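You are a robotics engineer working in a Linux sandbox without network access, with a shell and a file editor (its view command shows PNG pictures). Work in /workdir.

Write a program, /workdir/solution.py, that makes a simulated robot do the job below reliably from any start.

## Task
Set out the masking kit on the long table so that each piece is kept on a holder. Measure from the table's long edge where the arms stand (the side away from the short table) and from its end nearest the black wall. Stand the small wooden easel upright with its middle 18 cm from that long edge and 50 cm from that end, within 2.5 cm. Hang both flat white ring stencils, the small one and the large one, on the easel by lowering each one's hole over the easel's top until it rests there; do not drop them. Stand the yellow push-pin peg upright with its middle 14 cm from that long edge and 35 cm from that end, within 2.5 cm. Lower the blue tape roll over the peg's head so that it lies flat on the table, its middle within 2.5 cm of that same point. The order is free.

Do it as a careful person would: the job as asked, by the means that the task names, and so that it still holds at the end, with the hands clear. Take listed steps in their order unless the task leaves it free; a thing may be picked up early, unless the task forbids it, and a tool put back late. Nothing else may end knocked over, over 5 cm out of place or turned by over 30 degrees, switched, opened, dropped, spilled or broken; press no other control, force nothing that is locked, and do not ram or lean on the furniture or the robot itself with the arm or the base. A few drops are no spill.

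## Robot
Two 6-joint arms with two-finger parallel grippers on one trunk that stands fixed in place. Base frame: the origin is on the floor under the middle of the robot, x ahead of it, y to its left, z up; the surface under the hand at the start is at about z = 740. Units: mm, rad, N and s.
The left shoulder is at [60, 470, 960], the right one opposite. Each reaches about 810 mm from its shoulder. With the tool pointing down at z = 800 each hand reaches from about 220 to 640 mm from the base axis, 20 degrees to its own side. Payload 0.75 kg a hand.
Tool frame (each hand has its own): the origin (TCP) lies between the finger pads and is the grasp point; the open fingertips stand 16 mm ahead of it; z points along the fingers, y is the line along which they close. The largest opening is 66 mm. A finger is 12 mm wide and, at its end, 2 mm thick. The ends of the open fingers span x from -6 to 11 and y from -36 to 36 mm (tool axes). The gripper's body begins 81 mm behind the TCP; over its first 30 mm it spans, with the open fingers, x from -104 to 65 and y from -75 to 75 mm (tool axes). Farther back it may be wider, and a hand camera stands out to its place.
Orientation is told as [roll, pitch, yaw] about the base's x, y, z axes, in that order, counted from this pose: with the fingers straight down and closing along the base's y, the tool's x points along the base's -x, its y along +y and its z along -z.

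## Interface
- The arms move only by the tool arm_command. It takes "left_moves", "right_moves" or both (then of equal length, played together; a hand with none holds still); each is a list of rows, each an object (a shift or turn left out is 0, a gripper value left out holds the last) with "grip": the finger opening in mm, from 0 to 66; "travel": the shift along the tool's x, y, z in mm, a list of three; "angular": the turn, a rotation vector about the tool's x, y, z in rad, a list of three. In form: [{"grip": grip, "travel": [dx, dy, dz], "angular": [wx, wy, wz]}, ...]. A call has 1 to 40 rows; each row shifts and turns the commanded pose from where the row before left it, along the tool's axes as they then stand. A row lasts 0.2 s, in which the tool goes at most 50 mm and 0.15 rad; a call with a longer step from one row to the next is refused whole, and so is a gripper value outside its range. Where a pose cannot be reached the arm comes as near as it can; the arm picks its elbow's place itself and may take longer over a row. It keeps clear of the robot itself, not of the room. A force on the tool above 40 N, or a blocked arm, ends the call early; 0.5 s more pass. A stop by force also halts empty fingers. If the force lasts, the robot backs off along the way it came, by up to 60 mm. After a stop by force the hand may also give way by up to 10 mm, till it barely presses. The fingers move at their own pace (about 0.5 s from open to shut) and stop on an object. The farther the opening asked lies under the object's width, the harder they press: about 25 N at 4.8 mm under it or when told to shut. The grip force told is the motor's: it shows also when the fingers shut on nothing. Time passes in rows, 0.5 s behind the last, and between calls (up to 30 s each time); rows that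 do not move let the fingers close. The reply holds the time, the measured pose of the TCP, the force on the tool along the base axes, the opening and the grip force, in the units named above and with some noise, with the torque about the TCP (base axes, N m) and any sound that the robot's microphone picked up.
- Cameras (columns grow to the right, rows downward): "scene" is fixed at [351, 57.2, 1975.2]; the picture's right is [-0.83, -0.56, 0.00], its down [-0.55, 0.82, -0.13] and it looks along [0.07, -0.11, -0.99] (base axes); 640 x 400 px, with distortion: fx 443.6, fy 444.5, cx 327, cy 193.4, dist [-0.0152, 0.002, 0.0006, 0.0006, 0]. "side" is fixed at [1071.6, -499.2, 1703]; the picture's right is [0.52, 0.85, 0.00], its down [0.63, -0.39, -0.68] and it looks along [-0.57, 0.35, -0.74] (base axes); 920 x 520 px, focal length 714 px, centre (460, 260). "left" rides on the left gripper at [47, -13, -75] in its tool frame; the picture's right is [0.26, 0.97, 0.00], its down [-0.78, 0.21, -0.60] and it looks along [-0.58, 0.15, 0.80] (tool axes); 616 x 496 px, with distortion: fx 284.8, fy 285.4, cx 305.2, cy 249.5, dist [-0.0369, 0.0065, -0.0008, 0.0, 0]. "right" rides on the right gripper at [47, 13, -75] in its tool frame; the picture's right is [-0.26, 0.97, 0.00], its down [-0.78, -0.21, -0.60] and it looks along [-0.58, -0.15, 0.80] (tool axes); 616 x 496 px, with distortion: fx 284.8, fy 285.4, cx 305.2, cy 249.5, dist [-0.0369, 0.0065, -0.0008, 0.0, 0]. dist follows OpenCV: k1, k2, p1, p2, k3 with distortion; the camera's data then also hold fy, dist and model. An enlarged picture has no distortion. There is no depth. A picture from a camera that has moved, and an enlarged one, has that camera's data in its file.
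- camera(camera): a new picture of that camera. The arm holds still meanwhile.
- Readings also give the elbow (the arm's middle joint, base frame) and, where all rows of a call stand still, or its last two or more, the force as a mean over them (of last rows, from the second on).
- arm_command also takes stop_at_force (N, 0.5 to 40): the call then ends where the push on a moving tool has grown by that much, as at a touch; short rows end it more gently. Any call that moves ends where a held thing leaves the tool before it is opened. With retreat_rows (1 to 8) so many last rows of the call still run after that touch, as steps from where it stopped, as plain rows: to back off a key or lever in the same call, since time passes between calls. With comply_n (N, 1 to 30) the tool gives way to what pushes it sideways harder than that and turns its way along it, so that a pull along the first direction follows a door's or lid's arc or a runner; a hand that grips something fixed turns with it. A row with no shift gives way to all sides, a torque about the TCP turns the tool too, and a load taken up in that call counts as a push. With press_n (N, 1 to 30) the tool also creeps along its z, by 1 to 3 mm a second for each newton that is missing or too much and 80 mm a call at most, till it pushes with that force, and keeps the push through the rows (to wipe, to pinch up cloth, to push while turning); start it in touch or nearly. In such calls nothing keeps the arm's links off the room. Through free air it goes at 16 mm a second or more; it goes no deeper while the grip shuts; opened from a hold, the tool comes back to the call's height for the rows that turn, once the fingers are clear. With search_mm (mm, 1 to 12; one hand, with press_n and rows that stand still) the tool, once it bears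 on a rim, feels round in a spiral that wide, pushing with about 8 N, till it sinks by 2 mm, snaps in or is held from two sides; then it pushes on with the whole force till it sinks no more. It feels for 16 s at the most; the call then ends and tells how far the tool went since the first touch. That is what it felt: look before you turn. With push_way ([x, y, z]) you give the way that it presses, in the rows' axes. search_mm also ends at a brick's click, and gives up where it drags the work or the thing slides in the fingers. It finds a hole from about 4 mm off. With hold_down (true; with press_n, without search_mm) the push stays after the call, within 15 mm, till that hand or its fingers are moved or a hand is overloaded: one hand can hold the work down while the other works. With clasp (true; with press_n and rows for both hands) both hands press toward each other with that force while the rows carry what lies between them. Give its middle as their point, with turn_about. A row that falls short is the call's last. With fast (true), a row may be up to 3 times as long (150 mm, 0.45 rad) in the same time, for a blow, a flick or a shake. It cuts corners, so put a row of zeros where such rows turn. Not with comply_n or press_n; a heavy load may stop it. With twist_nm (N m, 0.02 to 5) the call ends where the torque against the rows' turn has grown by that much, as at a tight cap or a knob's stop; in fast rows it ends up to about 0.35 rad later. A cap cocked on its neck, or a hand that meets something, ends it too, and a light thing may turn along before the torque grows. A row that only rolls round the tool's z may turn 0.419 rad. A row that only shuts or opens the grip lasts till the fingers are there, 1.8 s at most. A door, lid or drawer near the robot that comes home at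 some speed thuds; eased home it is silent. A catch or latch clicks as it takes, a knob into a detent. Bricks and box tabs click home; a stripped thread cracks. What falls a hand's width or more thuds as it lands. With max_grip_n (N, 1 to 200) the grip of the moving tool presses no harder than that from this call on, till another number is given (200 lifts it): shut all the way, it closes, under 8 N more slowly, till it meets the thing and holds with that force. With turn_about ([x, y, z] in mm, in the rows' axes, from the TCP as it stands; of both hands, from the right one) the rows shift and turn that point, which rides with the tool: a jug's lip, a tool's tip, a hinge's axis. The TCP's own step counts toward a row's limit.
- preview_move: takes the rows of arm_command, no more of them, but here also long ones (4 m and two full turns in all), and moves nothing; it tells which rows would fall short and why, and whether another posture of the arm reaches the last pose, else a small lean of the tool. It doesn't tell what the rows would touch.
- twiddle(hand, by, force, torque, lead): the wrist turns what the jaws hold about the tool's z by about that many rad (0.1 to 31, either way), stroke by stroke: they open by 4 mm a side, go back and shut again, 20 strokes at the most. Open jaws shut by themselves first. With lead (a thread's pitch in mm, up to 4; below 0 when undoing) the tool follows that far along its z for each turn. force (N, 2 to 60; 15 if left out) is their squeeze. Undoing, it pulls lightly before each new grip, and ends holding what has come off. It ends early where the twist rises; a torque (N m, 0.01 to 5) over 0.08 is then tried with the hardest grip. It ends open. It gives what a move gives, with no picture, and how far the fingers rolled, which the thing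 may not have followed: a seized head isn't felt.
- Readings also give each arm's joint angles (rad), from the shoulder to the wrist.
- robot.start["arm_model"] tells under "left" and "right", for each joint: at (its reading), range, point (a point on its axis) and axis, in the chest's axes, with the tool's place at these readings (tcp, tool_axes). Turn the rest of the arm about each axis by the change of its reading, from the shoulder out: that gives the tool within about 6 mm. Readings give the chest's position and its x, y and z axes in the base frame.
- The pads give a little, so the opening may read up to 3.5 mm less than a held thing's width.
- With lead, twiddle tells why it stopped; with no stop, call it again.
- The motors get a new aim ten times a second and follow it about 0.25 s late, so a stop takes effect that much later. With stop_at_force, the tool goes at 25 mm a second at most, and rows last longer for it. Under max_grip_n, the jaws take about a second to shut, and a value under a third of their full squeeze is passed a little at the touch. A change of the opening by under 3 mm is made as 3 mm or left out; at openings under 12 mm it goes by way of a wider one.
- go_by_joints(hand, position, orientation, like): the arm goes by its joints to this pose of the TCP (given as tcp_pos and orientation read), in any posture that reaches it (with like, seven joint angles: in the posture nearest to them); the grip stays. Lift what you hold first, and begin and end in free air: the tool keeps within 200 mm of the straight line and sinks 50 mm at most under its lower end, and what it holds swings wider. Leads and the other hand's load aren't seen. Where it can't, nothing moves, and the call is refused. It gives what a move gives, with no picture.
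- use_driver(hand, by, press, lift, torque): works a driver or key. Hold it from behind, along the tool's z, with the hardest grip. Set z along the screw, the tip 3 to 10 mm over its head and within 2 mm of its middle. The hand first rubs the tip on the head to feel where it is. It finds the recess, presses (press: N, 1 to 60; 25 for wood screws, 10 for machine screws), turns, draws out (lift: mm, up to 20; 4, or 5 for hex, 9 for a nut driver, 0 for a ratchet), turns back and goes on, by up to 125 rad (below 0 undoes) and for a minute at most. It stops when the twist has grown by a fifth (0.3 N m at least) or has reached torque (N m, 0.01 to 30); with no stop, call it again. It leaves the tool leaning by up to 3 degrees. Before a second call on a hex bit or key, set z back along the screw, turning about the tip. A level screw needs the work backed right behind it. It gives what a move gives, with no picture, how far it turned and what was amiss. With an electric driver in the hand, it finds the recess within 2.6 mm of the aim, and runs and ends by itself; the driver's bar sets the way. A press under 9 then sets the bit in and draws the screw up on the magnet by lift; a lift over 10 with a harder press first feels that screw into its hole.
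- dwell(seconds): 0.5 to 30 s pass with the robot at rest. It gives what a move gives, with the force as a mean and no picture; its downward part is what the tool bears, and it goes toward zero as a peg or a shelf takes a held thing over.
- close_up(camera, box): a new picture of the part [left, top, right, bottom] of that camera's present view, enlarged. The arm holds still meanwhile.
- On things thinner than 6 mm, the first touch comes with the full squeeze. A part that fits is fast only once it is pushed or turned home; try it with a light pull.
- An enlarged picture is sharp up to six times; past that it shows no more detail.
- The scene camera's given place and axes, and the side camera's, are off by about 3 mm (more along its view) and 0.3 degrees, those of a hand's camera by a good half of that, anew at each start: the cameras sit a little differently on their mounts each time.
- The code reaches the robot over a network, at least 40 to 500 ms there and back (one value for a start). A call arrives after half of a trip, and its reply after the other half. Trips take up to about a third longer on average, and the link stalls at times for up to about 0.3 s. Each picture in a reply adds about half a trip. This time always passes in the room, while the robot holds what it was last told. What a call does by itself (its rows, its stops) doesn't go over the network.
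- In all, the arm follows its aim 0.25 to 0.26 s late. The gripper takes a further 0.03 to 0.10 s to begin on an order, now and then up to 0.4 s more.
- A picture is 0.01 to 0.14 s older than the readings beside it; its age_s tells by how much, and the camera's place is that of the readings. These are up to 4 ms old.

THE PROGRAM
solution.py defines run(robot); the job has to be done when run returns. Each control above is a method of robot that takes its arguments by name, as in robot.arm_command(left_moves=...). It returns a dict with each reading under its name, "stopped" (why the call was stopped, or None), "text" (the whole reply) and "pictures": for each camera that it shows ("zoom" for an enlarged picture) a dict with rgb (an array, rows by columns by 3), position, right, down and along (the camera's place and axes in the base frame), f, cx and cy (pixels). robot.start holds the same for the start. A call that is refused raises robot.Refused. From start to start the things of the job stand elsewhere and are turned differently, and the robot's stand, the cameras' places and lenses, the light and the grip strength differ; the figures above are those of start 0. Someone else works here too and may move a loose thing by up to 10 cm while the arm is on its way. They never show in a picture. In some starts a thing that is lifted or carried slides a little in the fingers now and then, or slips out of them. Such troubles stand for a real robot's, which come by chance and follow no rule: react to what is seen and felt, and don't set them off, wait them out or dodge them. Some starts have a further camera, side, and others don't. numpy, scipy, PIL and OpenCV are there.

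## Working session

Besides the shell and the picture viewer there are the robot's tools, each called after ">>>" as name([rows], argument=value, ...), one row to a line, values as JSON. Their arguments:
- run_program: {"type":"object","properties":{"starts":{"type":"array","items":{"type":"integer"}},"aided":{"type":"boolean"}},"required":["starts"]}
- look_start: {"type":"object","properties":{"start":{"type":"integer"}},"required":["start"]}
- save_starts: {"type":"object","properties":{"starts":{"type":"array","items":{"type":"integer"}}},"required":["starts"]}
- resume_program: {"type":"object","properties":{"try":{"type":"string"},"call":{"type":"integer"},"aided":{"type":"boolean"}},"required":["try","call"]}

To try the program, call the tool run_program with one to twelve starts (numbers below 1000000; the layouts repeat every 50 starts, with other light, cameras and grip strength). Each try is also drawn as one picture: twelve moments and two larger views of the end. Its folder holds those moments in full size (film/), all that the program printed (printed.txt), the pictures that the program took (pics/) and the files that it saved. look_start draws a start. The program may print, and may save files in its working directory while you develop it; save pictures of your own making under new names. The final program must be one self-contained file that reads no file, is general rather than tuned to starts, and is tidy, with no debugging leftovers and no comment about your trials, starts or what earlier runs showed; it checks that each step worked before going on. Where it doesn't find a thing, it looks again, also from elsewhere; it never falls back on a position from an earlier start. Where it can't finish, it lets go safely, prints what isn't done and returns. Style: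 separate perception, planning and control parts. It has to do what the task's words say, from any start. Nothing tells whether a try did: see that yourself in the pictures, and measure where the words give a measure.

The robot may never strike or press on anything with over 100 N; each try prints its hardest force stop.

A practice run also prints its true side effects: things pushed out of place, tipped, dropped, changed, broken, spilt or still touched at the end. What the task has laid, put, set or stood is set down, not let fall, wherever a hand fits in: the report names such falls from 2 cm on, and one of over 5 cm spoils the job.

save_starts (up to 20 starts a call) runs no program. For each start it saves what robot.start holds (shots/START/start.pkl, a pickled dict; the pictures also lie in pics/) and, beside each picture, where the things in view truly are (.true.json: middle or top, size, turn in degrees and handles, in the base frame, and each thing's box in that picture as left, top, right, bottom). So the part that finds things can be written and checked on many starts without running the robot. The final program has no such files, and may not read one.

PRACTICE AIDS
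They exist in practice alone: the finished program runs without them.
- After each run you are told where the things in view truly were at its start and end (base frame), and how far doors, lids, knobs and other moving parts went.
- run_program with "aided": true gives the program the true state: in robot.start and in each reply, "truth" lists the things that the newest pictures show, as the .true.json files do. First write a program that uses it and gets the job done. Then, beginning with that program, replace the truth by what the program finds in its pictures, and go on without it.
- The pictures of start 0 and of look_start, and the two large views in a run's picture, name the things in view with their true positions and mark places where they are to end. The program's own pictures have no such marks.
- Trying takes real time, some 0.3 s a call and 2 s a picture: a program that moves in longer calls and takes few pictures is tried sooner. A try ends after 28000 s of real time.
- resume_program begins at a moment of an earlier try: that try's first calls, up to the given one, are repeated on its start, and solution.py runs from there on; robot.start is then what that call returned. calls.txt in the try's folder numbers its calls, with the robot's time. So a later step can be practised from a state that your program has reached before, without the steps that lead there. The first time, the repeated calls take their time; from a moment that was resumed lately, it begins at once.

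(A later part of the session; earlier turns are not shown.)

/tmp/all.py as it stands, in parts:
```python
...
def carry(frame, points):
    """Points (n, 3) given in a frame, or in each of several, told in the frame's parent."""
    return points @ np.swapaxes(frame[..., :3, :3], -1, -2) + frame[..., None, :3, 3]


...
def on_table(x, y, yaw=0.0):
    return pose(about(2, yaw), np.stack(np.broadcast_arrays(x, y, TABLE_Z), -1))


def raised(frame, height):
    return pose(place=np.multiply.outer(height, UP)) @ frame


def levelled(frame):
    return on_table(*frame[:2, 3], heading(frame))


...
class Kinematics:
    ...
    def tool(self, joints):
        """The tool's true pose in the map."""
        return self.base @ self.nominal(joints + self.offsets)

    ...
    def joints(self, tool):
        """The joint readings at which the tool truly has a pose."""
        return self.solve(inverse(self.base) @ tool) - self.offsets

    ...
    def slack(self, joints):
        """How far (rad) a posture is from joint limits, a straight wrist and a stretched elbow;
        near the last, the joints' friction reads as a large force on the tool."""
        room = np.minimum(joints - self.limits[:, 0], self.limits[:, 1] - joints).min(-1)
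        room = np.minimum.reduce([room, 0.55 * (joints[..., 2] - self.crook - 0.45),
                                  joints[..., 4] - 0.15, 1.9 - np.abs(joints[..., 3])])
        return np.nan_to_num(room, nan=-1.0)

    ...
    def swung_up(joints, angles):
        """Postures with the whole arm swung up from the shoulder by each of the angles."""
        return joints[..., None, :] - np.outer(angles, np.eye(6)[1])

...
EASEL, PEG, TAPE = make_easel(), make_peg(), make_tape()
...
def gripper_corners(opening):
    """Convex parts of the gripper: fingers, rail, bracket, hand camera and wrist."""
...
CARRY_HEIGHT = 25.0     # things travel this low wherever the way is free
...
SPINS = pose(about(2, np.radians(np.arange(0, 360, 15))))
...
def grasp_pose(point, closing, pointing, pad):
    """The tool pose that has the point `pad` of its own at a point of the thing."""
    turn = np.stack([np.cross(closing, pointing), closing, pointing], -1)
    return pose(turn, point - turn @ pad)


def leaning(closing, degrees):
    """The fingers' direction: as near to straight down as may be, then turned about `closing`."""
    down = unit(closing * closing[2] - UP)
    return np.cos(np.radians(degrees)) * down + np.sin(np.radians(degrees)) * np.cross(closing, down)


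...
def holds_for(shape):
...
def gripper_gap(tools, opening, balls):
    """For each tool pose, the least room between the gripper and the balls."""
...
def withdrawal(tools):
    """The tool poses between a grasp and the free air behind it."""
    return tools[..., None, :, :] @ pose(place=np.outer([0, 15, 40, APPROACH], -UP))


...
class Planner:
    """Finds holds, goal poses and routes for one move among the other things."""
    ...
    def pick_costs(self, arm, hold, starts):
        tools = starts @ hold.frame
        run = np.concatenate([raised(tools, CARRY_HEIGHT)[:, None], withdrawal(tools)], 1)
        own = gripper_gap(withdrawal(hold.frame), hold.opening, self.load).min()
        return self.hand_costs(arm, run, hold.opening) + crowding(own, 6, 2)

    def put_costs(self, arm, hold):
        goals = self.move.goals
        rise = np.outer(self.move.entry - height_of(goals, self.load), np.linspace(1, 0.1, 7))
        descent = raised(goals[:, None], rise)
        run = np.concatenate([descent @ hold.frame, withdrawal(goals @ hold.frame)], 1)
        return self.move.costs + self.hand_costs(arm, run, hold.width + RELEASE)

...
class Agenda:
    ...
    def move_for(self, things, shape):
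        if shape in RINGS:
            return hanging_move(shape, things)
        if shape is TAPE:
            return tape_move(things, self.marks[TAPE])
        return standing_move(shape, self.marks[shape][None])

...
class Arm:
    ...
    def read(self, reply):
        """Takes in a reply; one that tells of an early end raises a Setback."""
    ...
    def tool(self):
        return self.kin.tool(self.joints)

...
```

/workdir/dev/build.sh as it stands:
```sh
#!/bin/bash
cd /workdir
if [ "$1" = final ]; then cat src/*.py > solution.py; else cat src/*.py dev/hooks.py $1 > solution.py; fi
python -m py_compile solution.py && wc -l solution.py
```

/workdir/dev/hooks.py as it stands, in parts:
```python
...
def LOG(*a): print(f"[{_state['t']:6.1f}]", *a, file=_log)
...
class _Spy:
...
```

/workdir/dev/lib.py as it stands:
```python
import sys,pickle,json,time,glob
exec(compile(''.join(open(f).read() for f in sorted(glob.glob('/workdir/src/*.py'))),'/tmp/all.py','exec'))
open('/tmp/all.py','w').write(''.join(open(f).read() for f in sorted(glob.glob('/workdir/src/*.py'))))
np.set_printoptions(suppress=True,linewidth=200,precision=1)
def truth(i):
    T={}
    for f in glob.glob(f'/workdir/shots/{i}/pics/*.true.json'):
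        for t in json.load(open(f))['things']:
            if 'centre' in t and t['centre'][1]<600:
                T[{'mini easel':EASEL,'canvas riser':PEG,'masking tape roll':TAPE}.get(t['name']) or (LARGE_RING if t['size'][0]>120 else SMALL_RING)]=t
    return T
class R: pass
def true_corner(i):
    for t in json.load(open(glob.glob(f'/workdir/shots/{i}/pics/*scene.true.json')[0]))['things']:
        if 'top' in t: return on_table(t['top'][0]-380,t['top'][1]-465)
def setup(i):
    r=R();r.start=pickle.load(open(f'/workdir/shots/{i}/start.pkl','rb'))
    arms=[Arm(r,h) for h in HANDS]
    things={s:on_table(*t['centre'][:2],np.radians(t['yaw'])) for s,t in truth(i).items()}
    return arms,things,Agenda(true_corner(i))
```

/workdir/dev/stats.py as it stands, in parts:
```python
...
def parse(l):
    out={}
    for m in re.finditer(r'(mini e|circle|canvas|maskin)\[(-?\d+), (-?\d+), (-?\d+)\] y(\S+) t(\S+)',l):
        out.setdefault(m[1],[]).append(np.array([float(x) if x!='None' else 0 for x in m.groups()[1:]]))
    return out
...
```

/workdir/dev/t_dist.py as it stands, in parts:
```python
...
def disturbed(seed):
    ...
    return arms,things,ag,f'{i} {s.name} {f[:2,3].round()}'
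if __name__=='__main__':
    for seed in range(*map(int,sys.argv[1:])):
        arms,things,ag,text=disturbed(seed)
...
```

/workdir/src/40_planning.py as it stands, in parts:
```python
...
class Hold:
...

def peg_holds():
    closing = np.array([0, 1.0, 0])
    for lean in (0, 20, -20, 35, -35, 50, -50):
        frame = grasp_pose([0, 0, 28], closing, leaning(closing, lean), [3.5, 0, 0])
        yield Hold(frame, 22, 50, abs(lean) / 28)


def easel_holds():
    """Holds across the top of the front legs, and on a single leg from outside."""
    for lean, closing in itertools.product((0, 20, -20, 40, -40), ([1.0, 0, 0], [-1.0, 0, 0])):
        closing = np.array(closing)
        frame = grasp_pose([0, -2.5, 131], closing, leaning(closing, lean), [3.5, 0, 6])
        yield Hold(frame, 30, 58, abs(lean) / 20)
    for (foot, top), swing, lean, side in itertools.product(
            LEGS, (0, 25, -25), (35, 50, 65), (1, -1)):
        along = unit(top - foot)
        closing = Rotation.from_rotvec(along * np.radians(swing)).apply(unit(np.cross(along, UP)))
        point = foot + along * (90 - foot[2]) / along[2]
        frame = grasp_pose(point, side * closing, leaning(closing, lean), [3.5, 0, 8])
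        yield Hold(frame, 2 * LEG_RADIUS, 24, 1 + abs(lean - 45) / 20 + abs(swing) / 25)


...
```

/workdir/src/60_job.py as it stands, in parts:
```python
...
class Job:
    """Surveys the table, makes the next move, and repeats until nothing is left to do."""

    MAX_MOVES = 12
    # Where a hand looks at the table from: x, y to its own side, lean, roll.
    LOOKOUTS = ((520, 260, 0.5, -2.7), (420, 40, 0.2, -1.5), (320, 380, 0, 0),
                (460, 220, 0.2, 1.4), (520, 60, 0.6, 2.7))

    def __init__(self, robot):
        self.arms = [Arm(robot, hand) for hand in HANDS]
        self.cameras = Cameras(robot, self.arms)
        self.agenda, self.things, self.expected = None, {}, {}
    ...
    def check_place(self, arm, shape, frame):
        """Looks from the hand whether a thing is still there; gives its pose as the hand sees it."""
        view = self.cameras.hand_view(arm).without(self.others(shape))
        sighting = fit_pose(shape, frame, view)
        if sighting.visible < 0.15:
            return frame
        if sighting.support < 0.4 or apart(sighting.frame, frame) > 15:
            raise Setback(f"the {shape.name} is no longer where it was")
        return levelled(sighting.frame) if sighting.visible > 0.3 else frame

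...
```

```bash
cd /workdir; for d in 010_start18 012_start72; do echo == $d; grep -A400 "PLAN easel" runs/$d/log.txt | sed '/PUT easel/q' | grep -v "watch\|picture" | sed -n '/set_grip/,$p' | sed 's/ circle.*//' | cut -c1-170; done
```

```text
== 010_start18
[  66.2]   left set_grip at [522.  258.2 138.8] err [-0.5 -0.1  1.8] 0.4deg gap 30.2 gf 23.3 F [16.1, -7.5, -0.9] bend 1.06
[  66.2]     truth mini e[517, 249, 837] y137.0 t1
[  67.8]   left follow at [522.2 258.  165. ] err [ 0.2 -0.2  1.1] 0.2deg gap 30.2 gf 22.6 F [-0.6, 0.6, -9.3] bend 1.02
[  67.8]   fit#14 easel sup 0.83 vis 0.46 [519.7 256.6  23.5] yaw 138 tilt 5.7 d [ 0.2  3.7 -4.4] rot [-5.7 -1.3  0.4] check_hold
[  67.8]     truth mini e[480, 198, 844] y146.0 t2
[  70.6]   left follow at [485.5 208.6 172. ] err [0.5 2.5 0.4] 0.3deg gap 30.2 gf 23.2 F [20.1, -11.8, -0.1] bend 1.07
[  70.6]   fit#19 easel sup 0.84 vis 0.46 [481.4 203.2  30.4] yaw 147 tilt 4.3 d [-0.1  0.4 -0.3] rot [-0.4 -0.2  0.1] check_hold
[  70.6]     truth mini e[410, 95, 842] y164.0 t7
[  74.0]   left follow at [414.5 112.3 168.4] err [0.6 1.8 0.6] 0.3deg gap 30.2 gf 23.2 F [16.5, -14.4, -0.8] bend 1.13
[  74.0]     truth mini e[410, 95, 841] y164.0 t7
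[  74.0]   fit#24 easel sup 0.83 vis 0.46 [411.   93.8  29.6] yaw 165 tilt 0.5 d [ 0.3 -0.8  1.8] rot [ 0.2  0.1 -0.4] check_hold
[  74.0]     truth mini e[409, 95, 826] y165.0 t6
[  75.6]   left follow at [413.2 111.8 152.8] err [-0.5  0.9  0. ] 0.1deg gap 30.2 gf 23.3 F [3.3, -2.3, 6.6] bend 1.15
[  75.6]   left settle at [413.2 111.8 152.8] err [-0.5  0.9  0. ] 0.1deg gap 30.2 gf 23.3 F [3.3, -2.3, 6.6] bend 1.15
[  75.6]   fit#25 easel sup 0.78 vis 0.46 [409.7  94.   14.9] yaw 165 tilt 0.1 d [ 0.1 -0.5  1. ] rot [ 0.   0.  -0.2] check_hold
[  75.6]     truth mini e[410, 93, 814] y165.0 t6
[  77.5]   left follow at [414.8 109.6 141.1] err [ 1.2 -1.8  3.3] 0.6deg gap 30.2 gf 22.5 F [9.8, -8.2, 10.7] bend 1.16
[  77.5]     truth mini e[410, 93, 813] y165.0 t5
[  78.3]   left settle at [415.  109.  140.9] err [ 1.4 -2.4  3.2] 1.0deg gap 30.2 gf 22.5 F [4.2, -4.3, 9.2] bend 1.17
[  78.3]     truth mini e[408, 83, 810] y165.0 t0
[  79.7]   left set_grip at [414.9 108.9 140.9] err [ 1.3 -2.5  3.2] 1.0deg gap 39.1 gf 0.0 F [-5.9, 5.0, -1.7] bend 1.17
[  83.3]   left withdraw at [414.4 119.1 241.9] err [-0.1  1.6  1.3] 0.3deg gap 39.1 gf 0.1 F [7.6, -9.1, -2.8] bend 1.09
[  83.3] PUT easel [410.  93.   0.] yaw 165 tilt 0.0
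== 012_start72
[  79.0]   left set_grip at [473.4  34.4  92.7] err [2.6 1.  0.3] 0.2deg gap 3.4 gf 22.8 F [-7.7, 11.2, 4.3] bend 1.05
[  79.0]     truth mini e[502, 40, 836] y-37.0 t2
[  80.8]   left follow at [475.5  34.4 116.7] err [ 2.1  0.1 -1.1] 0.2deg gap 3.4 gf 22.1 F [-0.8, 2.1, -7.5] bend 1.04
[  80.8]   fit#14 easel sup 0.71 vis 0.40 [508.5  33.6  25.3] yaw -38 tilt 0.2 d [-1.8 -1.6  0.1] rot [0.1 0.  1.6] check_hold
[  80.8]   fit#15 easel sup 0.98 vis 0.42 [506.   35.5  27.1] yaw -38 tilt 1.9 d [-4.3  0.3  1.9] rot [ 1.5 -0.9  1.1] slide
[  80.8]     truth mini e[502, 39, 837] y-37.0 t2
[  80.8]   fit#20 easel sup 0.98 vis 0.42 [506.2  35.2  28.5] yaw -38 tilt 1.9 d [-0.4  0.1  0.2] rot [ 0.  -0.   0.7] check_hold
[  80.8]     truth mini e[458, 88, 836] y-30.0 t0
[  86.6]   left follow at [432.4  79.3 117.3] err [ 1.3  0.7 -1.4] 0.3deg gap 3.4 gf 23.0 F [9.6, -15.5, -6.6] bend 1.29
[  86.6]   fit#25 easel sup 0.98 vis 0.42 [459.2  83.   26.9] yaw -30 tilt 0.3 d [-0.3 -0.1  0.1] rot [-0.  0.  0.] check_hold
[  86.6]     truth mini e[458, 88, 823] y-30.0 t1
[  88.7]   left follow at [432.3  79.5 104.4] err [ 1.   0.8 -0.8] 0.2deg gap 3.4 gf 22.8 F [-0.4, -1.6, 4.7] bend 1.29
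[  88.7]   left settle at [432.3  79.5 104.4] err [ 1.   0.8 -0.8] 0.2deg gap 3.4 gf 22.8 F [-0.4, -1.6, 4.7] bend 1.29
[  88.7]     truth mini e[458, 88, 822] y-30.0 t1
[  88.7]   fit#26 easel sup 0.97 vis 0.42 [459.1  83.2  13.8] yaw -31 tilt 0.0 d [-0.1 -0.   0.1] rot [-0.  -0.  -0.1] check_hold
[  88.7]     truth mini e[458, 87, 810] y-30.0 t0
[  91.2]   left follow at [432.5  78.8  91.8] err [1.1 0.1 0.6] 0.4deg gap 3.4 gf 23.1 F [1.5, -4.6, 5.6] bend 1.29
[  91.2]   left settle at [432.5  78.8  91.8] err [1.1 0.1 0.6] 0.4deg gap 3.4 gf 23.1 F [1.5, -4.6, 5.6] bend 1.29
[  92.8]   left set_grip at [432.4  78.9  91.6] err [1.  0.2 0.4] 0.4deg gap 15.4 gf 0.0 F [0.9, 1.3, -0.9] bend 1.29
[  97.8]   left withdraw at [384.5  61.6 248. ] err [-0.   1.6  0.2] 0.2deg gap 15.4 gf 0.1 F [5.6, -14.0, -2.6] bend 1.34
[  97.8] PUT easel [456.5  81.3   0. ] yaw -30 tilt 0.0
```

```bash
cd /workdir; cp -r src /tmp/src_012; python - <<'E'
import re
p='src/40_planning.py'; s=open(p).read()
old=s[s.index('def easel_holds():'):s.index('    for (foot, top), swing')]
s=s.replace(old,'def easel_holds():\n    """Holds on a single leg, from outside."""\n')
s=s.replace("1 + abs(lean - 45) / 20 + abs(swing) / 25","abs(lean - 45) / 20 + abs(swing) / 25")
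open(p,'w').write(s)
E
export OMP_NUM_THREADS=1; (python dev/t_plan.py $(seq 0 29) > /tmp/plan.txt; python dev/t_dist.py 0 170 > /tmp/d1.txt) & python dev/t_dist.py 170 400 > /tmp/d2.txt; wait; cut -c1-60 /tmp/plan.txt; cat /tmp/d1.txt /tmp/d2.txt | grep -c aside; cat /tmp/d1.txt /tmp/d2.txt | grep FAIL
```

```text
Still running in the background as job /tmp/bash_jobs.1000/b217e9258a29 (pid 6938).
```

```bash
cd /workdir; cut -c1-60 /tmp/plan.txt; wc -l /tmp/d1.txt /tmp/d2.txt; cat /tmp/d1.txt /tmp/d2.txt | grep -c aside; cat /tmp/d1.txt /tmp/d2.txt | grep FAIL
```

```text
0 [] easel:l7/50 c0.0+0.0 b1.1 | peg:r22/20 c0.0+0.0 b1.1 | 
1 [] easel:l7/35 c0.0+0.0 b1.1 | peg:r22/0 c0.2+0.4 b0.9 | t
2 [] easel:l7/35 c0.2+0.0 b1.0 | peg:r22/35 c1.1+0.0 b0.8 | 
3 [] easel:l7/50 c0.1+0.0 b1.0 | peg:r22/0 c0.0+0.0 b1.1 | t
4 [] easel:l7/51 c0.0+0.0 b1.3 | peg:r22/50 c1.3+0.0 b0.9 | 
5 [] easel:r7/50 c0.0+0.0 b1.1 | peg:r22/35 c1.1+0.0 b0.8 | 
6 [] easel:l7/65 c1.6+1.3 b0.8 | peg:r22/20 c0.0+0.0 b1.1 | 
7 [] easel:r7/50 c0.3+0.0 b0.9 | peg:r22/20 c0.1+0.0 b1.0 | 
8 [] easel:l7/50 c0.0+1.6 b1.1 | peg:r22/20 c0.0+0.0 b1.0 | 
9 [] easel:l7/50 c0.0+0.0 b1.1 | peg:r22/0 c0.0+0.0 b1.5 | t
10 [] easel:r7/50 c0.6+0.0 b0.9 | peg:r22/0 c0.0+0.0 b1.3 | 
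11 [] easel:l7/35 c0.0+0.0 b1.2 | peg:r22/50 c1.4+0.0 b0.9 |
12 [] easel:l7/50 c1.7+0.0 b0.7 | peg:r22/0 c0.4+0.0 b0.9 | 
13 [] easel:r7/50 c0.4+0.0 b0.9 | peg:r22/35 c0.0+0.0 b1.1 |
14 [] easel:r7/35 c0.2+0.0 b1.1 | peg:r22/20 c0.3+0.0 b0.9 |
15 [] easel:l7/36 c0.6+0.0 b0.9 | peg:r22/20 c0.0+0.0 b1.1 |
16 [] easel:l7/35 c0.2+0.0 b1.3 | peg:r22/20 c0.0+0.0 b1.2 |
17 [] easel:r7/65 c0.7+0.1 b0.9 | peg:r22/35 c0.1+0.0 b1.0 |
18 [] easel:l7/50 c0.0+0.0 b1.2 | peg:l22/50 c1.3+0.0 b0.8 |
19 [] easel:l7/50 c0.0+0.0 b1.3 | peg:r22/35 c0.6+0.0 b0.9 |
20 [] easel:l7/35 c0.0+0.0 b1.1 | peg:r22/20 c0.0+0.0 b1.1 |
21 [] easel:r7/35 c0.2+0.0 b1.3 | peg:r22/0 c0.0+0.0 b1.3 | 
22 [] easel:l7/50 c0.0+0.0 b1.1 | peg:r22/0 c0.0+0.4 b0.9 | 
23 [] easel:r7/50 c0.0+0.0 b1.1 | peg:r22/0 c0.0+0.0 b1.1 | 
24 [] easel:l7/50 c0.3+0.0 b0.9 | peg:r22/35 c0.5+0.0 b0.9 |
25 [] easel:r7/50 c0.0+0.0 b1.1 | peg:r22/0 c0.0+0.0 b1.0 | 
26 [] easel:r7/50 c0.5+0.1 b0.9 | peg:r22/0 c0.0+0.4 b0.9 | 
27 [] easel:l7/50 c0.6+0.0 b1.0 | peg:r22/35 c1.1+0.0 b0.8 |
28 [] easel:l7/50 c0.4+0.0 b0.9 | peg:r22/0 c0.6+0.0 b0.9 | 
29 [] easel:l7/50 c0.1+0.0 b1.0 | peg:r22/35 c0.0+0.0 b1.1 |
  170 /tmp/d1.txt
  212 /tmp/d2.txt
  382 total
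0
54 FAIL 24 peg [642. -24.] ['peg', 'tape roll'] large:l20/30 c0.0+1.7 b1.1 | small:l20/0 c0.0+1.7 b1.1 | tape *:r13/0 c0.0+0.0 b1.4
221 FAIL 11 peg [ 754. -239.] ['peg', 'tape roll'] large:l20/0 c0.0+3.1 b1.3 | small:l20/0 c0.0+2.4 b1.1 | tape *:r13/0 c0.0+0.0 b1.3
275 FAIL 5 peg [ 755. -296.] ['peg', 'tape roll'] large:l20/30 c0.0+2.7 b0.8 | small:l20/0 c0.0+2.9 b0.8 | tape *:r13/0 c0.0+0.0 b1.2
288 FAIL 18 peg [656. -25.] ['peg', 'tape roll'] large:l20/0 c0.0+3.7 b1.4 | small:l20/0 c0.0+2.4 b0.9 | tape *:r13/0 c0.0+0.0 b1.7
```

```bash
cd /workdir; cat /tmp/d1.txt /tmp/d2.txt | grep -c FAIL; cat > dev/t_reach.py <<'E'
exec(open('/workdir/dev/lib.py').read())
arms,things,ag=setup(0); kin=arms[1].kin
print(kin.upper,kin.fore,kin.hand,kin.crook,kin.shoulder,kin.limits)
closing=np.array([0,1.0,0])
for lean,padz,z in [(35,0,28),(50,0,28),(-50,0,28),(55,4,28),(57,8,28),(60,8,28),(62,10,28),(65,10,28),(-55,8,28)]:
    f=grasp_pose([0,0,z],closing,leaning(closing,lean),[3.5,0,padz])
    low=carry(f,np.vstack(gripper_corners(50)[2:]))[:,2].min(); fl=carry(f,np.vstack(gripper_corners(50)[:2]))[:,2].min()
    out=[]
    for r in np.arange(680,800,2.0):
        T=on_table(60+r,-470)@SPINS@f
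        b=np.nanmax(np.nan_to_num(kin.joints(T)[:,2]-kin.crook))
        out.append((r,b))
    out=np.array(out)
    print(lean,padz,'body',round(low),'finger',round(fl),'reach bend>.52',out[out[:,1]>.523,0].max(),'>.35',out[out[:,1]>.35,0].max(),'>.2',out[out[:,1]>.2,0].max())
E
python dev/t_reach.py; python - <<'E'
exec(open('/workdir/dev/lib.py').read())
for i in range(30):
    T=truth(i); print(i,{s.name[:5]:int(min(np.hypot(t['centre'][0]-60,t['centre'][1]-y) for y in(470,-470))) for s,t in T.items()})
E
```

```text
4
305.8707075297069 299.9422277673902 199.81543984387193 0.19604470823285108 [  60. -470.  960.] [[-3.1  3.1]
 [-1.8  1.2]
 [ 0.   3.1]
 [-3.1  3.1]
 [-1.8  2.2]
 [-3.1  3.1]]
35 0 body 46 finger 12 reach bend>.52 700.0 >.35 712.0 >.2 718.0
50 0 body 9 finger 14 reach bend>.52 736.0 >.35 748.0 >.2 754.0
-50 0 body 25 finger 14 reach bend>.52 732.0 >.35 744.0 >.2 750.0
55 4 body -1 finger 17 reach bend>.52 748.0 >.35 760.0 >.2 766.0
57 8 body -3 finger 19 reach bend>.52 754.0 >.35 766.0 >.2 772.0
60 8 body -11 finger 19 reach bend>.52 758.0 >.35 770.0 >.2 776.0
62 10 body -16 finger 20 reach bend>.52 764.0 >.35 774.0 >.2 780.0
65 10 body -24 finger 20 reach bend>.52 766.0 >.35 778.0 >.2 784.0
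-55 8 body 22 finger 19 reach bend>.52 748.0 >.35 760.0 >.2 766.0
0 {'easel': 638, 'small': 410, 'large': 293, 'peg': 566, 'tape ': 423}
1 {'easel': 645, 'small': 467, 'large': 370, 'peg': 533, 'tape ': 366}
2 {'easel': 478, 'small': 368, 'large': 260, 'peg': 657, 'tape ': 413}
3 {'easel': 638, 'small': 437, 'large': 330, 'peg': 407, 'tape ': 461}
4 {'easel': 473, 'small': 437, 'large': 330, 'peg': 679, 'tape ': 354}
5 {'easel': 619, 'small': 467, 'large': 370, 'peg': 669, 'tape ': 491}
6 {'easel': 706, 'small': 455, 'large': 331, 'peg': 579, 'tape ': 403}
7 {'easel': 686, 'small': 467, 'large': 370, 'peg': 583, 'tape ': 396}
8 {'easel': 665, 'small': 368, 'large': 260, 'peg': 576, 'tape ': 377}
9 {'easel': 605, 'small': 455, 'large': 331, 'peg': 427, 'tape ': 348}
10 {'easel': 703, 'small': 410, 'large': 293, 'peg': 409, 'tape ': 342}
11 {'easel': 636, 'small': 430, 'large': 344, 'peg': 685, 'tape ': 470}
12 {'easel': 694, 'small': 437, 'large': 330, 'peg': 536, 'tape ': 333}
13 {'easel': 690, 'small': 437, 'large': 330, 'peg': 616, 'tape ': 339}
14 {'easel': 587, 'small': 437, 'large': 330, 'peg': 602, 'tape ': 434}
15 {'easel': 679, 'small': 507, 'large': 400, 'peg': 565, 'tape ': 347}
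16 {'easel': 615, 'small': 397, 'large': 301, 'peg': 542, 'tape ': 443}
17 {'easel': 673, 'small': 437, 'large': 330, 'peg': 636, 'tape ': 390}
18 {'easel': 507, 'small': 368, 'large': 260, 'peg': 683, 'tape ': 349}
19 {'easel': 629, 'small': 467, 'large': 370, 'peg': 662, 'tape ': 374}
20 {'easel': 650, 'small': 437, 'large': 330, 'peg': 557, 'tape ': 392}
21 {'easel': 623, 'small': 479, 'large': 364, 'peg': 453, 'tape ': 382}
22 {'easel': 618, 'small': 397, 'large': 301, 'peg': 515, 'tape ': 330}
23 {'easel': 549, 'small': 437, 'large': 330, 'peg': 448, 'tape ': 453}
24 {'easel': 681, 'small': 437, 'large': 330, 'peg': 657, 'tape ': 426}
25 {'easel': 612, 'small': 437, 'large': 330, 'peg': 517, 'tape ': 454}
26 {'easel': 576, 'small': 397, 'large': 301, 'peg': 509, 'tape ': 356}
27 {'easel': 694, 'small': 437, 'large': 330, 'peg': 673, 'tape ': 481}
28 {'easel': 696, 'small': 437, 'large': 330, 'peg': 543, 'tape ': 389}
29 {'easel': 684, 'small': 437, 'large': 330, 'peg': 622, 'tape ': 422}
```

```bash
cd /workdir; python - <<'E'
import glob,re,numpy as np
exec(open('dev/stats.py').read().split('key=')[0])
for d in sorted(glob.glob('runs/0[01][0-9]_*')):
    try: L=open(d+'/log.txt').read().split('\n')
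    except: continue
    cur={};held=False;plan=''
    for l in L:
        if ' PLAN ' in l: plan=l.split('PLAN ')[1].split()[0]
        if 'gf ' in l: held=float(re.search(r'gf (\S+)',l)[1])>3
        if ' truth ' in l:
            p=parse(l)
            for k,v in p.items():
                if k in cur and len(v)==len(cur[k]):
                    for a,b in zip(cur[k],v):
                        if np.linalg.norm((a-b)[:2])>25 and abs(a[2]-b[2])<1 and not (held and {'easel':'mini e','peg':'canvas','tape':'maskin','large':'circle','small':'circle'}.get(plan)==k):
                            r=lambda c:int(min(np.hypot(c[0]-60,c[1]-y) for y in(470,-470)))
                            print(d[5:],l[:9],plan,k,a[:4],b[:4],int(np.linalg.norm((a-b)[:2])),r(a),r(b))
            cur={**cur,**p}
E
```

```text
010_start13 [  57.0]  easel mini e [576. -11. 810. -59.] [532. -39. 810. -60.] 52 690 639
010_start13 [  58.2]  easel mini e [526. -43. 810. -60.] [494. -65. 810. -59.] 38 632 593
010_start28 [ 209.8]  small circle [310. 111. 742. 180.] [ 365.  101.  742. -177.] 55 437 478
010_start3 [ 151.4]  tape maskin [ 510. -366.  752. -122.] [ 588. -383.  752. -120.] 79 461 535
011_start21 [  89.0]  peg canvas [ 457. -251.  755. -122.] [ 506. -230.  755. -121.] 53 453 506
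011_start21 [  91.8]  peg canvas [ 512. -227.  755. -121.] [ 540. -215.  755. -120.] 30 513 543
011_start23 [ 172.0]  large circle [315. 260. 742. 180.] [396. 260. 742. 179.] 81 330 396
011_start24 [ 201.4]  tape maskin [ 392. -203.  752.  -80.] [ 425. -248.  752.  -78.] 55 426 427
012_start113 [  67.4]  easel mini e [576. -11. 810. -59.] [612. -47. 810. -57.] 50 690 695
012_start113 [  68.9]  easel mini e [612. -47. 810. -57.] [635. -70. 810. -57.] 32 695 700
012_start158 [  19.5]   mini e [610.  96. 810. -51.] [607.   4. 810. -51.] 92 665 718
012_start72 [ 213.6]  large circle [315. 310. 742. 180.] [362. 272. 742. 179.] 60 301 361
012_start74 [  98.8]  peg canvas [575. -61. 755.  87.] [ 560. -120.  755.   92.] 60 657 610
012_start74 [ 101.9]  peg canvas [ 560. -120.  755.   92.] [ 553. -148.  755.   93.] 28 610 588
```

```bash
cd /workdir; python - <<'E'
import glob,re,numpy as np,collections
R=collections.defaultdict(list)
for d in sorted(glob.glob('runs/01[0-9]_*')):
    L=open(d+'/log.txt').read().split('\n'); plan='';k=0
    for l in L:
        if ' PLAN ' in l: plan=l.split('PLAN ')[1].split()[0];k=0
        if l.endswith('check_place'):
            m=re.search(r'fit#(\d+) (\w+).* sup (\S+) vis (\S+)',l); k+=1
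            R[plan,m[2],k].append((float(m[3]),float(m[4]),d[5:]+':'+m[1]))
for key,v in sorted(R.items()):
    vis=np.array([x[1] for x in v]); sup=np.array([x[0] for x in v])
    print(key,len(v),'vis',np.percentile(vis,[0,10,50]).round(2),'sup',np.percentile(sup,[0,10,50]).round(2),[x for x in v if x[0]<0.6])
E
```

```text
('easel', 'easel', 1) 38 vis [0.23 0.34 0.67] sup [0.   0.89 0.97] [(0.0, 0.49, '010_start13:10'), (0.0, 0.5, '012_start113:10')]
('easel', 'easel', 2) 36 vis [0.54 0.63 0.67] sup [0.8  0.88 0.95] []
('easel', 'easel', 3) 36 vis [0.39 0.45 0.54] sup [0.81 0.9  0.94] []
('easel', 'easel', 4) 36 vis [0.34 0.4  0.49] sup [0.82 0.89 0.96] []
('large', 'easel', 5) 36 vis [0.   0.   0.25] sup [0.   0.   0.92] [(0.0, 0.0, '010_start12:101'), (0.0, 0.0, '010_start9:101'), (0.0, 0.0, '011_start17:101'), (0.0, 0.0, '011_start24:114'), (0.0, 0.0, '012_start74:115')]
('large', 'large', 1) 38 vis [0.19 0.37 0.58] sup [0.9  0.98 1.  ] []
('large', 'large', 2) 38 vis [0.64 0.66 0.72] sup [0.94 0.96 1.  ] []
('large', 'large', 3) 38 vis [0.36 0.39 0.55] sup [0.1  0.97 1.  ] [(0.18, 0.41, '011_start23:88'), (0.1, 0.54, '012_start72:89')]
('large', 'large', 4) 36 vis [0.26 0.28 0.46] sup [0.93 0.96 1.  ] []
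('peg', 'peg', 1) 38 vis [0.   0.15 0.8 ] sup [0.  0.7 1. ] [(0.0, 0.0, '010_start11:35'), (0.0, 0.0, '010_start18:35'), (0.0, 0.0, '011_start17:35'), (0.0, 0.0, '012_start268:37')]
('peg', 'peg', 2) 38 vis [0.76 0.8  0.8 ] sup [0.   0.85 1.  ] [(0.0, 0.8, '011_start21:36'), (0.0, 0.8, '012_start74:36')]
('peg', 'peg', 3) 36 vis [0.72 0.78 0.82] sup [0.78 0.86 1.  ] []
('peg', 'peg', 4) 36 vis [0.72 0.72 0.83] sup [0.68 0.82 1.  ] []
('small', 'easel', 5) 37 vis [0.05 0.07 0.12] sup [0.3  0.75 1.  ] [(0.55, 0.08, '010_start12:127'), (0.56, 0.07, '011_start24:140'), (0.3, 0.17, '012_start27:127')]
('small', 'small', 1) 41 vis [0.46 0.52 0.86] sup [0.88 0.99 1.  ] []
('small', 'small', 2) 41 vis [0.73 0.78 0.81] sup [0.99 1.   1.  ] []
('small', 'small', 3) 41 vis [0.58 0.6  0.62] sup [0.28 1.   1.  ] [(0.28, 0.64, '010_start28:114')]
('small', 'small', 4) 40 vis [0.53 0.55 0.57] sup [0.89 0.95 1.  ] []
('tape', 'peg', 5) 36 vis [0.12 0.19 0.58] sup [1. 1. 1.] []
('tape', 'tape', 1) 38 vis [0.48 0.56 0.74] sup [0.96 0.99 1.  ] []
('tape', 'tape', 2) 38 vis [0.75 0.79 0.83] sup [0.96 0.98 1.  ] []
('tape', 'tape', 3) 38 vis [0.58 0.6  0.68] sup [0.   0.96 1.  ] [(0.0, 0.64, '010_start3:62'), (0.06, 0.69, '011_start24:62')]
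('tape', 'tape', 4) 36 vis [0.49 0.53 0.6 ] sup [0.94 0.96 1.  ] []
```

```bash
cd /workdir; python - <<'E'
p='src/40_planning.py'; s=open(p).read()
old=s[s.index('def peg_holds():'):s.index('def easel_holds():')]
s=s.replace(old,'''def peg_holds():
    """Holds across the head; the flattest ones, by the fingertips, reach farthest."""
    closing = np.array([0, 1.0, 0])
    for lean in (0, 20, -20, 35, -35, 50, -50, -60):
        pad = [3.5, 0, 0 if abs(lean) <= 50 else 8]
        frame = grasp_pose([0, 0, 28], closing, leaning(closing, lean), pad)
        yield Hold(frame, 22, 50, (lean / 37) ** 2)


''')
open(p,'w').write(s)
p='src/60_job.py'; s=open(p).read()
s=s.replace('''        if sighting.visible < 0.15:
            return frame''','''        if sighting.visible < 0.3:
            return frame''').replace("return levelled(sighting.frame) if sighting.visible > 0.3 else frame","return levelled(sighting.frame)").replace("MAX_MOVES = 12","MAX_MOVES = 20")
open(p,'w').write(s)
E
for s in 54 221 275 288; do python dev/t_dist.py $s $((s+1)); done
cat > dev/inject.py <<'E'


# ---- fault injection for testing the recovery (development only) ----
import os, random
_rng = random.Random(os.getpid() + int(time.time()))
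_inj = {'todo': set(), 'carry': None}
def _inj_setup(): _inj['todo'] = {EASEL, PEG, TAPE}
_inj_setup()
_bring = Job.bring
def _bring2(self, planner, arm, hold):
    _inj['carry'] = planner.move.shape if planner.move.shape in _inj['todo'] else None
    try: return _bring(self, planner, arm, hold)
    finally: _inj['carry'] = None
Job.bring = _bring2
_getattr = _Spy.__getattr__
def _getattr2(self, name):
    g = _getattr(self, name)
    if name != 'arm_command': return g
    def h(**k):
        (key, rows), = k.items()
        if _inj['carry'] and len(rows) > 9:
            i = _rng.randrange(2, len(rows) - 5)
            rows[i]['grip'] = {EASEL: 24., PEG: 40., TAPE: 30.}[_inj['carry']]
            del rows[i + 4:]
            LOG('INJECT', _inj['carry'].name, i)
            _inj['todo'].discard(_inj['carry']); _inj['carry'] = None
            r = dict(g(**k)); r['stopped'] = 'lost its load (injected)'
            return r
        return g(**k)
    return h
_Spy.__getattr__ = _getattr2
E
dev/build.sh dev/inject.py
```

```text
54 FAIL 24 peg [642. -24.] ['peg', 'tape roll'] large:l20/30 c0.0+1.7 b1.1 | small:l20/0 c0.0+1.7 b1.1 | tape *:r13/0 c0.0+0.0 b1.4
221 ok 11 peg [ 754. -239.] [] peg:r22/60 c6.6+2.6 b0.7 | tape :r13/0 c0.0+1.3 b1.0 | large:l20/0 c0.0+3.1 b1.3 | small:l20/0 c0.0+2.4 b1.1
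275 ok 5 peg [ 755. -296.] [] peg:r22/60 c5.8+2.6 b0.8 | tape :r13/0 c0.0+1.0 b1.1 | large:l20/30 c0.0+2.7 b0.8 | small:l20/0 c0.0+2.9 b0.8
288 FAIL 18 peg [656. -25.] ['peg', 'tape roll'] large:l20/0 c0.0+3.7 b1.4 | small:l20/0 c0.0+2.4 b0.9 | tape *:r13/0 c0.0+0.0 b1.7
1656 solution.py
```

```bash
cd /workdir; cat > /tmp/t54.py <<'E'
exec(open('/workdir/dev/t_dist.py').read().split("if __name__=='__main__':\n    for seed")[0])
for seed in (54,288):
    arms,things,ag,text=disturbed(seed)
    print({s.name:f[:2,3].round() for s,f in things.items()},ag.marks[PEG][:2,3])
    pl=Planner(arms,things,ag.move_for(things,PEG))
    for hold in holds_for(PEG):
        for arm in arms:
            starts=things[PEG]@SPINS
            p=pl.pick_costs(arm,hold,starts); q=pl.put_costs(arm,hold)
            tools=starts@hold.frame
            run=np.concatenate([raised(tools, CARRY_HEIGHT)[:, None], withdrawal(tools)], 1)
            sl=arm.kin.slack(arm.kin.joints(run)).min(-1); i=sl.argmax()
            sw=arm.kin.tool(arm.kin.swung_up(arm.kin.joints(run[i,-1]),(0.1,.2,.3)))
            if sl[i]>0: print(round(hold.cost,1),arm.hand,p.min().round(1),q.min().round(1),sl.max().round(2),gripper_gap(run[i],50,pl.others),gripper_gap(sw,50,pl.others))
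E
python /tmp/t54.py
```

```text
{'easel': array([455.,  40.]), 'small ring': array([310., 111.]), 'large ring': array([315., 260.]), 'peg': array([642., -24.]), 'tape roll': array([ 392., -203.])} [ 415. -110.]
1.8 right inf inf 0.01 [40. 40. 40. 40. 40.] [40. 40. 40.]
2.6 right inf 2.9 0.02 [40. 40. 40. 40. 40.] [40. 40. 40.]
{'easel': array([405.,  90.]), 'small ring': array([260., 161.]), 'large ring': array([265., 310.]), 'peg': array([656., -25.]), 'tape roll': array([ 384., -340.])} [365. -60.]
```

>>> run_program(starts=[52,54,59,68,70,77], aided=true)

```text
start 52: the program ran to its end; ended at 372 s after 308 calls; force stops 0; side effects: riser tipped; picture: runs/013_start52/film.png
truly, at the start (base frame, mm): mini easel middle [447.0, 189.0, 810.0], turned -75.0 degrees; long table far end top [605.0, 55.0, 740.0], turned -90.0 degrees; circle stencil middle [260.0, 161.0, 742.0], turned 180.0 degrees; circle stencil middle [265.0, 310.0, 742.0], turned 180.0 degrees; canvas riser middle [528.0, 8.0, 755.0], turned -179.0 degrees; masking tape roll middle [280.0, -120.0, 752.0], turned -52.0 degrees
truly, at the end (base frame, mm): mini easel middle [409.0, 90.0, 810.0], turned -105.0 degrees; long table far end top [605.0, 55.0, 740.0], turned -90.0 degrees; circle stencil middle [403.0, 92.0, 818.0], turned 42.0 degrees; circle stencil middle [407.0, 90.0, 775.0], turned -131.0 degrees; canvas riser middle [542.0, -5.0, 751.0], turned -111.0 degrees; masking tape roll middle [280.0, -120.0, 752.0], turned -52.0 degrees
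Setback: the right arm lost its load (injected).
Setback: the peg is no longer where it was.
Not done: peg, tape roll

start 54: the program ran to its end; ended at 444 s after 275 calls; force stops 0; side effects: none; picture: runs/013_start54/film.png
truly, at the start (base frame, mm): mini easel middle [466.0, 226.0, 810.0], turned 86.0 degrees; long table far end top [655.0, 5.0, 740.0], turned -90.0 degrees; circle stencil middle [310.0, 111.0, 742.0], turned 180.0 degrees; circle stencil middle [315.0, 260.0, 742.0], turned 180.0 degrees; canvas riser middle [559.0, -9.0, 755.0], turned 171.0 degrees; masking tape roll middle [383.0, -325.0, 752.0], turned -101.0 degrees
truly, at the end (base frame, mm): mini easel middle [457.0, 40.0, 810.0], turned 57.0 degrees; long table far end top [655.0, 5.0, 740.0], turned -90.0 degrees; circle stencil middle [461.0, 39.0, 818.0], turned -142.0 degrees; circle stencil middle [456.0, 39.0, 775.0], turned -128.0 degrees; canvas riser middle [419.0, -111.0, 755.0], turned -164.0 degrees; masking tape roll middle [414.0, -110.0, 752.0], turned -74.0 degrees
Setback: the right arm lost its load (injected).
Setback: the right arm lost its load (injected).
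Done.

start 59: the program ran to its end; ended at 377 s after 249 calls; force stops 0; side effects: none; picture: runs/013_start59/film.png
truly, at the start (base frame, mm): mini easel middle [567.0, 139.0, 810.0], turned -132.0 degrees; long table far end top [605.0, -45.0, 740.0], turned -90.0 degrees; circle stencil middle [260.0, 61.0, 742.0], turned 180.0 degrees; circle stencil middle [265.0, 210.0, 742.0], turned 180.0 degrees; canvas riser middle [432.0, -260.0, 755.0], turned 106.0 degrees; masking tape roll middle [340.0, -262.0, 752.0], turned -91.0 degrees; paint cup middle [560.0, 800.0, 783.0], turned -25.0 degrees; paint cup middle [560.0, 900.0, 783.0], turned 75.0 degrees; canvas riser middle [620.0, 721.0, 755.0], turned 180.0 degrees; canvas riser middle [680.0, 724.0, 755.0], turned 180.0 degrees; paint cup middle [650.0, 890.0, 783.0], turned 113.0 degrees
truly, at the end (base frame, mm): mini easel middle [409.0, -15.0, 810.0], turned -151.0 degrees; long table far end top [605.0, -45.0, 740.0], turned -90.0 degrees; circle stencil middle [406.0, -7.0, 818.0], turned -136.0 degrees; circle stencil middle [408.0, -14.0, 775.0], turned 77.0 degrees; canvas riser middle [365.0, -163.0, 755.0], turned 108.0 degrees; masking tape roll middle [371.0, -160.0, 752.0], turned -89.0 degrees; paint cup middle [560.0, 800.0, 783.0], turned -25.0 degrees
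Setback: the right arm lost its load (injected).
Done.

start 68: the program ran to its end; ended at 398 s after 300 calls; force stops 0; side effects: none; picture: runs/013_start68/film.png
truly, at the start (base frame, mm): mini easel middle [517.0, 250.0, 810.0], turned 137.0 degrees; long table far end top [605.0, 55.0, 740.0], turned -90.0 degrees; circle stencil middle [260.0, 161.0, 742.0], turned 180.0 degrees; circle stencil middle [265.0, 310.0, 742.0], turned 180.0 degrees; canvas riser middle [575.0, 21.0, 755.0], turned 134.0 degrees; masking tape roll middle [384.0, -340.0, 752.0], turned 26.0 degrees
truly, at the end (base frame, mm): mini easel middle [407.0, 83.0, 810.0], turned 107.0 degrees; long table far end top [605.0, 55.0, 740.0], turned -90.0 degrees; circle stencil middle [412.0, 85.0, 817.0], turned -140.0 degrees; circle stencil middle [409.0, 84.0, 775.0], turned -135.0 degrees; canvas riser middle [370.0, -61.0, 755.0], turned 105.0 degrees; masking tape roll middle [366.0, -62.0, 752.0], turned 93.0 degrees
Setback: the peg is no longer where it was.
Setback: the left arm lost its load (injected).
Setback: the right arm lost its load (injected).
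Done.

start 70: the program ran to its end; ended at 307 s after 272 calls; force stops 0; side effects: none; picture: runs/013_start70/film.png
truly, at the start (base frame, mm): mini easel middle [638.0, 172.0, 810.0], turned -171.0 degrees; long table far end top [655.0, 5.0, 740.0], turned -90.0 degrees; circle stencil middle [310.0, 111.0, 742.0], turned 180.0 degrees; circle stencil middle [315.0, 260.0, 742.0], turned 180.0 degrees; canvas riser middle [539.0, -184.0, 755.0], turned -128.0 degrees; masking tape roll middle [404.0, -281.0, 752.0], turned -30.0 degrees
truly, at the end (base frame, mm): mini easel middle [459.0, 33.0, 810.0], turned 151.0 degrees; long table far end top [655.0, 5.0, 740.0], turned -90.0 degrees; circle stencil middle [459.0, 37.0, 818.0], turned 149.0 degrees; circle stencil middle [459.0, 34.0, 775.0], turned -136.0 degrees; canvas riser middle [415.0, -118.0, 755.0], turned -115.0 degrees; masking tape roll middle [417.0, -117.0, 752.0], turned -34.0 degrees
Setback: the peg is no longer where it was.
Setback: the right arm lost its load (injected).
Done.

start 77: the program ran to its end; ended at 401 s after 285 calls; force stops 0; side effects: none; picture: runs/013_start77/film.png
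truly, at the start (base frame, mm): mini easel middle [611.0, 47.0, 810.0], turned -67.0 degrees; long table far end top [655.0, 5.0, 740.0], turned -90.0 degrees; circle stencil middle [310.0, 111.0, 742.0], turned 180.0 degrees; circle stencil middle [315.0, 260.0, 742.0], turned 180.0 degrees; canvas riser middle [639.0, -126.0, 755.0], turned 172.0 degrees; masking tape roll middle [514.0, -310.0, 752.0], turned 133.0 degrees
truly, at the end (base frame, mm): mini easel middle [464.0, 30.0, 810.0], turned -47.0 degrees; long table far end top [655.0, 5.0, 740.0], turned -90.0 degrees; circle stencil middle [458.0, 29.0, 818.0], turned -144.0 degrees; circle stencil middle [462.0, 29.0, 775.0], turned -137.0 degrees; canvas riser middle [418.0, -107.0, 755.0], turned 156.0 degrees; masking tape roll middle [416.0, -114.0, 752.0], turned 178.0 degrees
Setback: the left arm lost its load (injected).
Setback: the right arm lost its load (injected).
Done.
```

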